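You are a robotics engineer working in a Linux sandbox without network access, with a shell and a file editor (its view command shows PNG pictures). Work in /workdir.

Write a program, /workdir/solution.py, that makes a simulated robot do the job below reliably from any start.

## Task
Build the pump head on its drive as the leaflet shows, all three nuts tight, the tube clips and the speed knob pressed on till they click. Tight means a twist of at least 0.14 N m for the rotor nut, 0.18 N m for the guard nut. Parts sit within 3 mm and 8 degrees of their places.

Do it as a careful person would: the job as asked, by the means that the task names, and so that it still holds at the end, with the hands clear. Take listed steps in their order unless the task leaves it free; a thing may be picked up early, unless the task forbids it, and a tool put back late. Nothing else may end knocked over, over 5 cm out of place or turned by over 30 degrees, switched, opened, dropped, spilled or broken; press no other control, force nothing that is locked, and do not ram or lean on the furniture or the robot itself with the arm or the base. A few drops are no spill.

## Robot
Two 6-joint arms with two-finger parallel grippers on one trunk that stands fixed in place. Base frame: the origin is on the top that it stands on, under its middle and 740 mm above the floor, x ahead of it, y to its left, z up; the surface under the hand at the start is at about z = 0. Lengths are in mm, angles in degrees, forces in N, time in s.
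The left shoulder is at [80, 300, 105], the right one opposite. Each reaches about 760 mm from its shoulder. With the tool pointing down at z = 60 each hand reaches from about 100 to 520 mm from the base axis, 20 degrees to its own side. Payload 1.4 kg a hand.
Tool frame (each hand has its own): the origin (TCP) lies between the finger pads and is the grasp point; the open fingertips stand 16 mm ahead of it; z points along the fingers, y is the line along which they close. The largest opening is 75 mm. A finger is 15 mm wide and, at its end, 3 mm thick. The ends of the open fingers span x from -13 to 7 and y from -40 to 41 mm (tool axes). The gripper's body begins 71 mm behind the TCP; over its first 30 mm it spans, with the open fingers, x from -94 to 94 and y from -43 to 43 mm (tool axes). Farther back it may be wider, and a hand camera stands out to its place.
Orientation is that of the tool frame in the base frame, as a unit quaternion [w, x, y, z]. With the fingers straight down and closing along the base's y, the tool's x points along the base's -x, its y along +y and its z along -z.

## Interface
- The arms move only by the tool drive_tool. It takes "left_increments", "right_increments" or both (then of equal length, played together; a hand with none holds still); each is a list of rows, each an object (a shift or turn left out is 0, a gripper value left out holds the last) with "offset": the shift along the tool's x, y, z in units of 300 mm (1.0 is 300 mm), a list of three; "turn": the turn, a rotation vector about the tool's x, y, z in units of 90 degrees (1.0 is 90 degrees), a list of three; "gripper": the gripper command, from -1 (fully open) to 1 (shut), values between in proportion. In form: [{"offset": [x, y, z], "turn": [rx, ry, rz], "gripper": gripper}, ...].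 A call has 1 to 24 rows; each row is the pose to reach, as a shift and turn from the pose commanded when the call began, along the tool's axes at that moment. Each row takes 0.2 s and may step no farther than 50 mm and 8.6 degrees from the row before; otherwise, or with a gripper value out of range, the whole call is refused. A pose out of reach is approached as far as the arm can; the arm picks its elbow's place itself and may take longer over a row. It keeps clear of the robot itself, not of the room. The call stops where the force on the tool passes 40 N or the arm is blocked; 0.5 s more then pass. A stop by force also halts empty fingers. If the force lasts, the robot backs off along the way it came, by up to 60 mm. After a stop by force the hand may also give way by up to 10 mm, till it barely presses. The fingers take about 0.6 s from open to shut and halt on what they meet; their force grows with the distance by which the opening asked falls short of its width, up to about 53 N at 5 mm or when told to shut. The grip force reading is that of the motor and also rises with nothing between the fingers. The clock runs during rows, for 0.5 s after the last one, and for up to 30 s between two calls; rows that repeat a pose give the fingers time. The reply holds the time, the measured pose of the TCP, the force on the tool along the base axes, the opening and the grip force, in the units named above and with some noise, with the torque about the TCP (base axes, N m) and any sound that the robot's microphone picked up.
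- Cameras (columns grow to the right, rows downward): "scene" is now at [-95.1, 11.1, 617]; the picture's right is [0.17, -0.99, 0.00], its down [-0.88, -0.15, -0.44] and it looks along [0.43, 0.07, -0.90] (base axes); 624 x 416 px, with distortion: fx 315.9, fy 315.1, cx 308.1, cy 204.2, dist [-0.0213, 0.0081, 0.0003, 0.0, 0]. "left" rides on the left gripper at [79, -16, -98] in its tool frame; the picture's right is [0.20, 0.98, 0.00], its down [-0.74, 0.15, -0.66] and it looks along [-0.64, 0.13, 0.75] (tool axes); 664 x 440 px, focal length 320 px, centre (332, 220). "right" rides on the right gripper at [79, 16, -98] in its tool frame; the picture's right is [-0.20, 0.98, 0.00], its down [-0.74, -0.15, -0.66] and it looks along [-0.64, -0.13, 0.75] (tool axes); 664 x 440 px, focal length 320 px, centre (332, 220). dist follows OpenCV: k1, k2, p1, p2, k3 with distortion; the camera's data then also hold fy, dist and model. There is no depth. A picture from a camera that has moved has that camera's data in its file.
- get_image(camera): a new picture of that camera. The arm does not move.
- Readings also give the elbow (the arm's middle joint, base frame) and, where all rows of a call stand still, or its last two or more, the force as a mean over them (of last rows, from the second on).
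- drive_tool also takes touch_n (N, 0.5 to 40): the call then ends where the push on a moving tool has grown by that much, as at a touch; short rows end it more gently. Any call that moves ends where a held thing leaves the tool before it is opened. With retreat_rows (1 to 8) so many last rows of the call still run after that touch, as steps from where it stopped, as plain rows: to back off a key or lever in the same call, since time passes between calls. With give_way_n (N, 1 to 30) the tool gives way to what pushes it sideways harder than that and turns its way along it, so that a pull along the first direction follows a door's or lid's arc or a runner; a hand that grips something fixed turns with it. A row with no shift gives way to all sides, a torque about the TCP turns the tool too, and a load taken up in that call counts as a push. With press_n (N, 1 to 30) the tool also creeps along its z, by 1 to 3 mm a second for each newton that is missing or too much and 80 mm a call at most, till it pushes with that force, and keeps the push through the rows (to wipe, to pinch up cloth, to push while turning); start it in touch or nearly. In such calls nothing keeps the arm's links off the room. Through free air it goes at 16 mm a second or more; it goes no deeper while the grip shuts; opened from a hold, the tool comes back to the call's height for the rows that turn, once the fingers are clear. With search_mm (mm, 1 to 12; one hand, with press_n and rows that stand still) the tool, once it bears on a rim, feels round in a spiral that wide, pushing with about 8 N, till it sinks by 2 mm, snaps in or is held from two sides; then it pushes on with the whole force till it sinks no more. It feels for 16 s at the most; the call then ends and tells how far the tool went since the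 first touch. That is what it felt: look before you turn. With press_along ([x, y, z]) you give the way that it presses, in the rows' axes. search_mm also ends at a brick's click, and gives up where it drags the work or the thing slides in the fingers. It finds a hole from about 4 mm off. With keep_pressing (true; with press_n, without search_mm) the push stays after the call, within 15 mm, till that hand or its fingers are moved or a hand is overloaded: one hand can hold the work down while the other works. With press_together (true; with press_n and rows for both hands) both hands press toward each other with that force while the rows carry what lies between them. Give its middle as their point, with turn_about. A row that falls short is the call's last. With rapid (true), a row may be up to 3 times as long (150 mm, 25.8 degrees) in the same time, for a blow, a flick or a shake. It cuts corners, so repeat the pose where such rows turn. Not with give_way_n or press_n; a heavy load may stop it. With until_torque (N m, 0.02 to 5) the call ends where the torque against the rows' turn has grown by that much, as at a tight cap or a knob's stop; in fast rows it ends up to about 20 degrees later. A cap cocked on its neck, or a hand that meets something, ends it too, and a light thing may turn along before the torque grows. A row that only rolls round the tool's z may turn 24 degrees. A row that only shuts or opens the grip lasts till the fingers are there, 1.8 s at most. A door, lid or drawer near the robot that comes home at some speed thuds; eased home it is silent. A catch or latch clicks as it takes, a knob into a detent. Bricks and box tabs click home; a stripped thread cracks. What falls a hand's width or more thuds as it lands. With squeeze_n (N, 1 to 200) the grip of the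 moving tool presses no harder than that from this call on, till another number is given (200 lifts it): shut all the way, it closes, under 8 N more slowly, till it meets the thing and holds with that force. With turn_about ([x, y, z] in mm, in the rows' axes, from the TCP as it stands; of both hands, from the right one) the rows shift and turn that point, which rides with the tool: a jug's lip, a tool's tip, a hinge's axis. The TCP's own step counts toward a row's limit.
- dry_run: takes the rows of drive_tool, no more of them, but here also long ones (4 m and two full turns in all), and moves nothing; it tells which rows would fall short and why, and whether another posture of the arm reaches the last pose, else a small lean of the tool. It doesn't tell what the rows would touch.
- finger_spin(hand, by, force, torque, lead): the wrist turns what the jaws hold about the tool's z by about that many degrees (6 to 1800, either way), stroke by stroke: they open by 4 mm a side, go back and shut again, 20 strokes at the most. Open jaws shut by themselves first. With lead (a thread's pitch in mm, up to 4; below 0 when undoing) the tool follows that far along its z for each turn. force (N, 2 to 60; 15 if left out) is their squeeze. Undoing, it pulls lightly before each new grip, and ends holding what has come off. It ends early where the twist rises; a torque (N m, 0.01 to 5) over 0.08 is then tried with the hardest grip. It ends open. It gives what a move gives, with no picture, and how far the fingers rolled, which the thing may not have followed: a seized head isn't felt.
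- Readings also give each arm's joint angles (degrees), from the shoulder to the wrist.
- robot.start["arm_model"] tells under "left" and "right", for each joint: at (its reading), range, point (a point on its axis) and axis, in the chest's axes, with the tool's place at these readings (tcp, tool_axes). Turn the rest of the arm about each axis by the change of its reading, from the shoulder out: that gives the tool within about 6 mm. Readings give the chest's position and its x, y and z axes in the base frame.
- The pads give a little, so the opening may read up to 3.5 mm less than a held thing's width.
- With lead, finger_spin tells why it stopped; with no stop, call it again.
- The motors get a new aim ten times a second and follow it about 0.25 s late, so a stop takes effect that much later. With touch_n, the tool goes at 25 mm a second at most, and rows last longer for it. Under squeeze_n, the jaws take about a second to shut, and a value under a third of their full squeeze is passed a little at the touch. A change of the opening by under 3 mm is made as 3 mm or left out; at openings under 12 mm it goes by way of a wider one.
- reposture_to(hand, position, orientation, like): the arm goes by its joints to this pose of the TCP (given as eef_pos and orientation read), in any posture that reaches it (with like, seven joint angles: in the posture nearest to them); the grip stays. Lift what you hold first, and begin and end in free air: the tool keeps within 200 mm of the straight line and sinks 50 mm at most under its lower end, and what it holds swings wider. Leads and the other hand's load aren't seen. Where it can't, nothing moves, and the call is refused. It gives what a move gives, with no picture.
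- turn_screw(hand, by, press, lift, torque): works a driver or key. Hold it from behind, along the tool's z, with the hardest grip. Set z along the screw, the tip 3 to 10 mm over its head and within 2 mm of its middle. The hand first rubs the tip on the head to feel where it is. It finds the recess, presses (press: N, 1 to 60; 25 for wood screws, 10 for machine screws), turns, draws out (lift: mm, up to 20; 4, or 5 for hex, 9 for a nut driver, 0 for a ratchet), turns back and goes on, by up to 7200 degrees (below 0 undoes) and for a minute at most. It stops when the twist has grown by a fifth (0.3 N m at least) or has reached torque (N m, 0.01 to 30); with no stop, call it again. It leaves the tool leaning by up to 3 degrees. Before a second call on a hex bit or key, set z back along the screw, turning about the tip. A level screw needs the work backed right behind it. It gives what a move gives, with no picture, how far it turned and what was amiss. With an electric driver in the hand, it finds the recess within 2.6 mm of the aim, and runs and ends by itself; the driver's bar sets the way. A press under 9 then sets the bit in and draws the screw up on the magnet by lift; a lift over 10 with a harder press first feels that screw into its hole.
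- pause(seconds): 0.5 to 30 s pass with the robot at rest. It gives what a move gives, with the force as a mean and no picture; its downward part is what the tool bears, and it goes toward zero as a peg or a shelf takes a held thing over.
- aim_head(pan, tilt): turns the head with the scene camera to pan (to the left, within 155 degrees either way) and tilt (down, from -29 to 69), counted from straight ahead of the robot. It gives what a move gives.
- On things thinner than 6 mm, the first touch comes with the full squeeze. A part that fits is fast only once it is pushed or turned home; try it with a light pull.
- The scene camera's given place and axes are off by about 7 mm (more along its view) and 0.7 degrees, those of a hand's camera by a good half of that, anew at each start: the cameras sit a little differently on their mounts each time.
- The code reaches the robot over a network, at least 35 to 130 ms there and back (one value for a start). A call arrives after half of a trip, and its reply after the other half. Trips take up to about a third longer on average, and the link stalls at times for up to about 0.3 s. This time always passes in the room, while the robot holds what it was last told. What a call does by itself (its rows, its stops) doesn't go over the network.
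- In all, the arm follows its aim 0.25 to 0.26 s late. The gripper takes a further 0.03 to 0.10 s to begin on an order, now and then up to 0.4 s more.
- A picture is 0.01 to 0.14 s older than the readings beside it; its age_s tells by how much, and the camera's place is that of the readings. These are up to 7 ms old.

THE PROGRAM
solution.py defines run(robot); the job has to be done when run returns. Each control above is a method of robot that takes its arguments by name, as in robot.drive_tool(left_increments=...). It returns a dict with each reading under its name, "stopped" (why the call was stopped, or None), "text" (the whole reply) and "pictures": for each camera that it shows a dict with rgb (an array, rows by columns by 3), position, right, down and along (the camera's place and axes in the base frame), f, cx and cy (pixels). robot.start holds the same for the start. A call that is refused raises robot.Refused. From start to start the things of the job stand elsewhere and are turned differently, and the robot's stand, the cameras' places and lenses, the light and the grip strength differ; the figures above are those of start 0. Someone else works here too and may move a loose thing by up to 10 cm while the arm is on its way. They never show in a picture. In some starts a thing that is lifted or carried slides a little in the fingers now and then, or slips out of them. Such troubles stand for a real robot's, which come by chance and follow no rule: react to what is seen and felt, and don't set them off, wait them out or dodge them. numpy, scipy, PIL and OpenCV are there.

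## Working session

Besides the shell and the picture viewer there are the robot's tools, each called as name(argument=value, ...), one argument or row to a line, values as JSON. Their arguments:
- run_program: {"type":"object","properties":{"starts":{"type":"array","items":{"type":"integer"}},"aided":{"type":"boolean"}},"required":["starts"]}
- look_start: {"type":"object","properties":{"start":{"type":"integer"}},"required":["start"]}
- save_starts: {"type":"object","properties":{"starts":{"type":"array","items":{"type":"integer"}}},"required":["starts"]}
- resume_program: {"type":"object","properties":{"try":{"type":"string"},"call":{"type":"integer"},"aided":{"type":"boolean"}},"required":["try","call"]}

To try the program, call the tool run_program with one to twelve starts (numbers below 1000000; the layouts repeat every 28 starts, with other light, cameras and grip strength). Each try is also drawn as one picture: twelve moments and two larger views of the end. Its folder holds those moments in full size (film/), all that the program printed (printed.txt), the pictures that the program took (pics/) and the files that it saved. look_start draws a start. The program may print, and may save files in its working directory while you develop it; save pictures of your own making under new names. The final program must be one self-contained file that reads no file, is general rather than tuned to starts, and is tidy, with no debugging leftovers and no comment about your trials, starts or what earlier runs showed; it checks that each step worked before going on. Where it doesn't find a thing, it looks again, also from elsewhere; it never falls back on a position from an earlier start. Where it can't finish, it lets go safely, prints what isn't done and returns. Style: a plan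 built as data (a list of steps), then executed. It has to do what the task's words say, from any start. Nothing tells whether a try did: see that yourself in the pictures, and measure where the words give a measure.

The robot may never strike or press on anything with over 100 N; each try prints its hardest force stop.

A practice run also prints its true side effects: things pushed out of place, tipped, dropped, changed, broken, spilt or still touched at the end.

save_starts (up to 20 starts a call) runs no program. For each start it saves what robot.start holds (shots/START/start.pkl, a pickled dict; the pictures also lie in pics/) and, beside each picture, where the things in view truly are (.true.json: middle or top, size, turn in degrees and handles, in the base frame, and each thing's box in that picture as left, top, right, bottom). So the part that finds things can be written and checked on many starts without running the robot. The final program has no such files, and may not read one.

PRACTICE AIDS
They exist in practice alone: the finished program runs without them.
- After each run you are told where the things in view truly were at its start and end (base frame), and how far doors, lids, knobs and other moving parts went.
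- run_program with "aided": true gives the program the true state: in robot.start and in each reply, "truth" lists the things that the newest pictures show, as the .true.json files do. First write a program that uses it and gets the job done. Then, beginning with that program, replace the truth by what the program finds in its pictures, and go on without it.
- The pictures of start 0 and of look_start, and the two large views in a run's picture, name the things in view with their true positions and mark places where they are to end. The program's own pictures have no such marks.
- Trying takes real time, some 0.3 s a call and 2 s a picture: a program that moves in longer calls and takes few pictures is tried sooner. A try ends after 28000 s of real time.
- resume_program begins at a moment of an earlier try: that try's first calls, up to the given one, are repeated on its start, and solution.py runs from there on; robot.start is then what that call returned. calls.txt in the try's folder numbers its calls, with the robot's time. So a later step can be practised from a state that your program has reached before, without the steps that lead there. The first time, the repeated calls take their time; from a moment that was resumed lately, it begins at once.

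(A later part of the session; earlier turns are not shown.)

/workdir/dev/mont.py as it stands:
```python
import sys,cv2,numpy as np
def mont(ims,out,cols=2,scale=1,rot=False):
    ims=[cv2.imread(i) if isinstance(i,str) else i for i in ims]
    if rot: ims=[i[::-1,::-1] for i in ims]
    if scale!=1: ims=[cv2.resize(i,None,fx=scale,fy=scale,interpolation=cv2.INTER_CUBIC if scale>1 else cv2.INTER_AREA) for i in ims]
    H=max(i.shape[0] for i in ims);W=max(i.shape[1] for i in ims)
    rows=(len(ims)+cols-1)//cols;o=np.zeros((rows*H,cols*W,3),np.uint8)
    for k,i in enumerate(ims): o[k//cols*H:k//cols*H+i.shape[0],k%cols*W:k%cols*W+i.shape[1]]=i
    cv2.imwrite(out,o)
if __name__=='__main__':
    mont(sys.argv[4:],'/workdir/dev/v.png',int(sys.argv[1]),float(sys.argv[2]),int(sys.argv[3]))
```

```bash
cd /workdir; sed -n 20,60p src/a_geometry.py; sed -n 106,190p src/a_geometry.py; cat src/da_survey.py | sed -n 1,170p; python dev/mont.py 2 0.6 0 runs/014_start113/o017.jpg runs/014_start113/o030.jpg
```

```text
inv = np.linalg.inv
UP = np.array([0.0, 0.0, 1.0])


def unit(v):
    return v / np.maximum(norm(v, axis=-1, keepdims=True), 1e-9)


def spin(axis, angle):
    """Poses turned about a coordinate axis, one for each angle."""
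    angle = np.radians(angle)
    i, j = (axis + 1) % 3, (axis + 2) % 3
    pose = np.zeros(np.shape(angle) + (4, 4))
    pose[..., axis, axis] = pose[..., 3, 3] = 1
    pose[..., i, i] = pose[..., j, j] = np.cos(angle)
    pose[..., j, i] = np.sin(angle)
    pose[..., i, j] = -np.sin(angle)
    return pose


def rot_x(angle):
    return spin(0, angle)


def rot_y(angle):
    return spin(1, angle)


def rot_z(angle):
    return spin(2, angle)


def shift(x, y, z):
    pose = np.zeros(np.broadcast(x, y, z).shape + (4, 4)) + np.eye(4)
    pose[..., 0, 3], pose[..., 1, 3], pose[..., 2, 3] = x, y, z
    return pose


def raised(pose, height):
    return shift(0, 0, height) @ pose

def heading(v):
    return np.degrees(np.arctan2(v[..., 1], v[..., 0]))


def wrap(angle, period=360):
    return (angle + period / 2) % period - period / 2


# ---------------------------------------------------------------- arm kinematics

SIDE = {"left": 1, "right": -1}
DOWN = rot_y(180)
UPPER_ARM, FOREARM, WRIST_DROP, TOOL_OFFSET = 264.0, (245.0, 60.0), 74.0, (44.0, 0.0, 166.3)
JOINT_AXES = (2, 1, 1, 1, 0, 2)
JOINT_LOW = np.array([-148.0, -88.0, -88.0, -178.0, -88.0, -118.0])
JOINT_HIGH = np.array([148.0, 118.0, 85.0, -2.0, 88.0, 118.0])
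LINK_MASSES = ((1, (0, 0, 130), 1.0), (2, (130, 0, 40), 1.0), (3, (20, 0, -40), 0.45), (4, (0, 0, -30), 0.4),
               (5, (0, 0, -80), 0.75))


def arm_base(hand):
    return np.array([60.0, 300.0 * SIDE[hand], 105.0])


def link_frames(hand, joints):
    """The frames behind the six joints and, last, the tool's."""
    links = (arm_base(hand), (20, 0, 0), (0, 0, UPPER_ARM), (FOREARM[0], 0, FOREARM[1]), (0, 0, -WRIST_DROP),
             (0, 0, 0))
    frames, pose = [], np.eye(4)
    for i, (link, axis) in enumerate(zip(links, JOINT_AXES)):
        pose = pose @ shift(*link) @ spin(axis, joints[..., i])
        frames.append(pose)
    return frames + [pose @ DOWN @ shift(*TOOL_OFFSET)]


def tool_pose(hand, joints):
    return link_frames(hand, joints)[-1]


def joint_angles(hand, pose):
    """Joint angles for tool poses, with the elbow up; NaN where the arm is too short."""
    roll = pose @ inv(DOWN @ shift(*TOOL_OFFSET))
    wrist = roll[..., :3, 3] - arm_base(hand)
    swing = heading(wrist)
    local = rot_z(-swing) @ roll
    pitch = np.arctan2(local[..., 0, 2], local[..., 2, 2])
    lean = np.arcsin(np.clip(-local[..., 1, 2], -1, 1))
    twist = np.arctan2(local[..., 1, 0], local[..., 1, 1])
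    out = np.hypot(wrist[..., 0], wrist[..., 1]) - 20 + WRIST_DROP * np.sin(pitch)
    up = wrist[..., 2] + WRIST_DROP * np.cos(pitch)
    forearm = np.hypot(*FOREARM)
    cosine = (out ** 2 + up ** 2 - UPPER_ARM ** 2 - forearm ** 2) / (2 * UPPER_ARM * forearm)
    bend = np.arccos(np.where(np.abs(cosine) < 0.95, cosine, np.nan))
    shoulder = np.arctan2(out, up) - np.arctan2(forearm * np.sin(bend), UPPER_ARM + forearm * np.cos(bend))
    elbow = bend - np.arctan2(*FOREARM)
    angles = [np.radians(swing), shoulder, elbow, pitch - shoulder - elbow, lean, twist]
    return np.degrees(np.stack(angles, axis=-1))


def gravity_torques(joints):
    """Rough torques of the arm's own weight on its joints, in N m."""
    frames = link_frames("left", joints)
    torques = np.zeros(np.shape(joints))
    for link, centre, mass in LINK_MASSES:
        centre = frames[link][..., :3, :] @ np.r_[centre, 1]
        for i in range(1, link + 1):
            moment = np.cross(centre - frames[i][..., :3, 3], -9.81e-3 * mass * UP)
            torques[..., i] += np.sum(moment * frames[i][..., :3, JOINT_AXES[i]], axis=-1)
    return torques


def joint_room(joints):
    """Degrees left to the nearest joint limit."""
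    return np.nan_to_num(np.minimum(joints - JOINT_LOW, JOINT_HIGH - joints).min(axis=-1), nan=-99.0)


def pointing(bearing, tilt):
    """The tool's orientation with its camera looking along a bearing and its fingers tilted forward from straight down."""
    return rot_z(bearing) @ rot_y(-np.asarray(tilt, float)) @ DOWN


# ---------------------------------------------------------------- searching the bench in a picture

# Colours as logarithms, less the bench top's: brightness, red over blue, green over both; then the brightness's spread.
COLOURS = {"bench": (0, 0, 0, 0.17), "cream": (0.3, 0.14, 0.03, 0.15), "paper": (0.3, 0.1, 0.01, 0.3),
           "slate": (0.05, -0.11, 0, 0.15), "steel": (-0.15, -0.04, 0, 0.3),
           "black": (-0.85, -0.08, 0, 0.27), "white": (0.52, 0.05, 0, 0.19), "teal": (-0.75, -0.62, 0.24, 0.35),
           "orange": (-0.05, 0.5, 0.02, 0.25), "brass": (-0.15, 0.86, 0.28, 0.4), "blue": (-0.35, -1.1, -0.05, 0.45),
           "red": (-0.75, 1.25, -0.6, 0.5)}
SMALL_COLOURS = ("white", "brass", "blue", "red", "black")
TINTS = np.array([[1 / 3, 1, -0.5], [1 / 3, 0, 1], [1 / 3, -1, -0.5]], np.float32)
CELL = 3.0
GRID = np.stack(np.meshgrid(np.arange(0, 660, CELL), np.arange(-600, 600, CELL), [0], indexing="ij"), axis=-1)[:, :, 0]


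def likeness(tints, colour):
    *mean, spread = COLOURS[colour]
    hue = 0.045 + 0.32 * np.hypot(*mean[1:]) + 0.04 * abs(mean[0])
    misses = np.clip(tints, *np.float32([(-1, -9, -9), (0.6, 9, 9)])) - np.float32(mean)
    return np.exp(-0.5 * np.sum(np.square(misses / np.float32([spread, hue, 0.7 * hue])), axis=-1))


def disc_mean(layer, outer, inner=-1.0):
    steps = np.arange(-int(outer / CELL), int(outer / CELL) + 1) * CELL
    radii = np.hypot(steps[:, None], steps)
    kernel = np.float32((radii <= outer) & (radii > inner))
    return cv2.filter2D(np.float32(layer), -1, kernel / kernel.sum())


def peaks(scores, apart, count):
    """The cells of the best scores that lie well apart."""
    scores, cells = scores.copy(), []
    for _ in range(count):
        cells.append(np.unravel_index(scores.argmax(), scores.shape))
        scores[norm(GRID - GRID[cells[-1]], axis=-1) < apart] = -1
    return cells


class TopView:
    """A picture laid over a grid of the bench, less what is covered by things that are known."""

    def __init__(self, picture, eye, hulls, balls):
        self.picture, self.eye = picture, eye
        self.free = np.ones(picture.rgb.shape[:2], np.uint8)
        self._pixels, self._edges = {}, {}
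        for centre, radius in zip(apply(inv(eye), balls[:, :3]), balls[:, 3]):
            if centre[2] > radius + 20:
                cv2.circle(self.free, picture.project(centre).astype(int).tolist(),
                           int(picture.focal[0] * radius * norm(centre) / centre[2] ** 2), 0, -1)
        self.uncovered = self.free
        self.cover(hulls)
        self.uncovered = self.free
        self.tints = np.log(picture.rgb + 3) @ TINTS
        near = self.in_sight(0) & (norm(GRID - (260, 0, 0), axis=-1) < 380)
        self.tints -= np.median(self.layer(0)[near], axis=0) if near.any() else 0

    def cover(self, hulls, floor=0.0):
        """Leaves out what these solids hide of all that is higher than the floor, in place of the ones given before."""
        self.free = self.uncovered.copy()
        for corners in (apply(inv(self.eye), np.maximum(hull, (-np.inf, -np.inf, floor))) for hull in hulls):
            ahead, behind = corners[corners[:, 2] > 10], corners[corners[:, 2] <= 10]
            cuts = [a + (b - a) * (a[2] - 10) / (a[2] - b[2]) for a in ahead for b in behind]
            if len(ahead):
                pixels = np.clip(self.picture.project(np.array([*ahead, *cuts])), -2e4, 2e4)
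                outline = cv2.convexHull(pixels.round().astype(np.int32))
                cv2.polylines(cv2.fillConvexPoly(self.free, outline, 0), [outline], True, 0, 4)

    def pixels(self, height):
        if height not in self._pixels:
            points = apply(inv(self.eye), GRID + height * UP)
            self._pixels[height] = np.float32(self.picture.project(points)), self.picture.shows(points)
        return self._pixels[height]

    def in_sight(self, height):
        pixels, shown = self.pixels(height)
        return shown & (sample_image(self.free, pixels) > 0)

    def layer(self, height):
        return sample_image(self.tints, self.pixels(height)[0])

    def colour_share(self, kind, pose):
        """How much of a thing's upper faces has its colour."""
        points = apply(inv(self.eye) @ pose, top_points(kind.shape, 30))
        return likeness(sample_image(self.tints, self.picture.project(points)[None]), kind.colour).mean()

    def likeliest_colour(self, shape, pose):
        """Which of the small things' colours fills the outline of a shape, posed in the camera's frame."""
        shares = np.random.default_rng(0).dirichlet(np.full(len(shape.corners), 3 / len(shape.corners)), 150)
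        pixels = self.picture.project(apply(pose, shares @ shape.corners))[None]
        tints = sample_image(self.tints, pixels)[sample_image(self.uncovered, pixels) > 0]
        return max(("bench", *SMALL_COLOURS),
                   key=lambda colour: likeness(tints, colour).sum() * (0.4 if colour == "bench" else 1))

    def spots(self, colour, count, height, ground, region):
        """Scores and centres of the spots at a height that have a small thing's colour and size, on a ground's colour."""
        seen, tints, usual = region & self.in_sight(height), self.layer(height), np.float32(COLOURS[ground][:3])
        plain = np.float32(seen * likeness((tints - usual) / 1.6, "bench"))
        tints = tints - (cv2.GaussianBlur((tints - usual) * plain[..., None], (0, 0), 8)
                         / (cv2.GaussianBlur(plain, (0, 0), 8)[..., None] + 1e-3))
        alike, bare, around = seen * likeness(tints, colour), seen * likeness(tints, ground), disc_mean(seen, 27, 19) + 0.05
        scores = (disc_mean(alike, 9) * np.clip(1 - 1.5 * disc_mean(alike * (1 - bare), 27, 19) / around, 0, 1)
                  * np.minimum(2 * disc_mean(bare, 27, 19) / around, 1))
        return [(scores[cell], GRID[cell] + height * UP) for cell in peaks(scores, 20, count)]

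    def blots(self, kind, count):
        """The centres of busy patches that have a thing's colour and size."""
        slope = np.sum(np.square(np.concatenate(self.picture.slopes, axis=2)), axis=2)
        busy = sample_image(slope / (slope + np.float32(2 * self.picture.grain) ** 2), self.pixels(12)[0]) ** 2
        busy *= self.in_sight(12) * np.sqrt(likeness(self.layer(12), kind.colour))
        return [GRID[cell] for cell in peaks(cv2.GaussianBlur(disc_mean(busy, 30), (0, 0), 3), 30, count)]

    def edges(self, height, tangent):
        """How clearly edges with a tangent run through each cell."""
        key = (height, *tangent)
        if key not in self._edges:
            pixels, shown = self.pixels(height)
            step = self.picture.project(apply(inv(self.eye), GRID[2::4, 2::4] + height * UP + unit(tangent))) - pixels[2::4, 2::4]
            bins = np.round(heading(step) * BINS / 180 + BINS / 2).astype(int).repeat(4, axis=0).repeat(4, axis=1) % BINS
            columns, rows = np.moveaxis(np.where(shown[..., None], pixels + 0.5, 0).astype(int), -1, 0)
            self._edges[key] = self.picture.edge_maps(1.5)[bins, rows, columns]
        return self._edges[key]

    def sweep(self, kind, foot, count):
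        """The poses at which a large thing's upper edges and colour are found."""
        shape, high = kind.shape, np.array([0, 0, 1e4])
        points, tangents, weights = shape.edges(high)
        chosen = np.flatnonzero((weights > 0.45) & (np.abs(tangents[:, 2]) < 0.9) & ~hidden(high, points, shape.solids, -0.25))
        chosen = chosen[::len(chosen) // 45 + 1]
        points, tangents, faces = points[chosen], tangents[chosen], top_points(shape, 20)
        heights = [(np.round((some[:, 2] + foot) / step) * step).tolist() for some, step in ((points, 4), (faces, 20))]
        sight = {height: self.in_sight(height) for height in heights[0]}
        alike = {height: self.in_sight(height) * likeness(self.layer(height), kind.colour) for height in heights[1]}
        best, yaws = np.zeros(GRID.shape[:2], np.float32), np.zeros(GRID.shape[:2])
        for yaw in np.arange(0, kind.rests[0].period, 500 / shape.radius):
            turned = np.round(2 * apply(rot_z(yaw), tangents)) + 0.0
            on_edges = gather([self.edges(height, tangent) * sight[height] for height, tangent in zip(heights[0], turned)],
                              apply(rot_z(yaw), points))
            scores = on_edges * (0.3 + gather([alike[height] for height in heights[1]], apply(rot_z(yaw), faces)))
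            yaws[scores > best] = yaw
            best = np.maximum(best, scores)
        return [shift(*GRID[cell][:2], foot) @ rot_z(yaws[cell]) for cell in peaks(best, 20, count)]


def gather(layers, offsets):
    """For each cell the mean of the layers, each read at its offset from that cell."""
    total = np.zeros(GRID.shape[:2], np.float32)
    for layer, (i, j) in zip(layers, np.round(offsets[:, :2] / CELL).astype(int)):
        total[max(-i, 0):-i if i > 0 else None, max(-j, 0):-j if j > 0 else None] += layer[
            max(i, 0):i if i < 0 else None, max(j, 0):j if j < 0 else None]
    return total / len(layers)


def top_points(shape, count):
    """Points spread over the faces of a shape that show from above."""
    low, high = shape.corners.min(axis=0), shape.corners.max(axis=0)
    points = np.random.default_rng(0).uniform(low, high, (12 * count, 3)) * (1, 1, 0) + (high[2] + 1) * UP
    normals, depths = shape.solids[..., 2:3], -(shape.solids[..., :3] @ points.T + shape.solids[..., 3:] + 0.0)
    with np.errstate(divide="ignore", invalid="ignore"):
        drops = -depths / np.where(np.abs(normals) < 1e-6, 1e-9, normals)
    enter = np.where(normals > -1e-6, drops, -np.inf).max(axis=1)
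    leave = np.where(normals <= -1e-6, drops, np.inf).min(axis=1)
    drop = np.where(enter < leave, enter, np.inf).min(axis=0)
    return (points - drop[:, None].clip(0, 1e4) * UP)[drop < 1e3][:count]
```

View /workdir/dev/v.png

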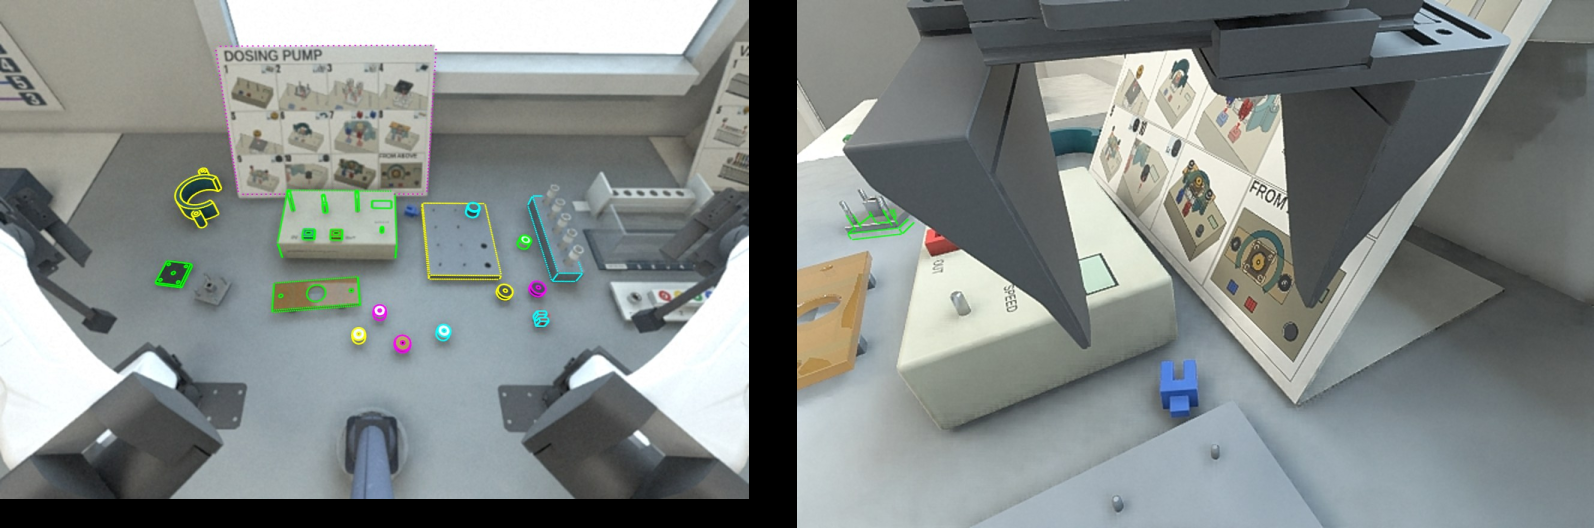

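```bash
cd /workdir && wc -l src/*.py && cat build.sh
```

```text
   184 src/a_geometry.py
   135 src/b_shape.py
   233 src/c_models.py
   172 src/d_vision.py
   164 src/da_survey.py
   144 src/e_filter.py
   229 src/f_arm.py
   119 src/g_space.py
   357 src/h_bench.py
   123 src/j_carry.py
   474 src/k_skills.py
    70 src/m_plan.py
  2404 total
#!/bin/bash
# build.sh [tail.py]: with a tail, a development build
cd /workdir; cat src/*.py > solution.py
if [ -n "$1" ]; then cat dev/hooks.py dev/base.py $1 >> solution.py; fi
python -c "import ast;ast.parse(open('solution.py').read())" && wc -l solution.py
```

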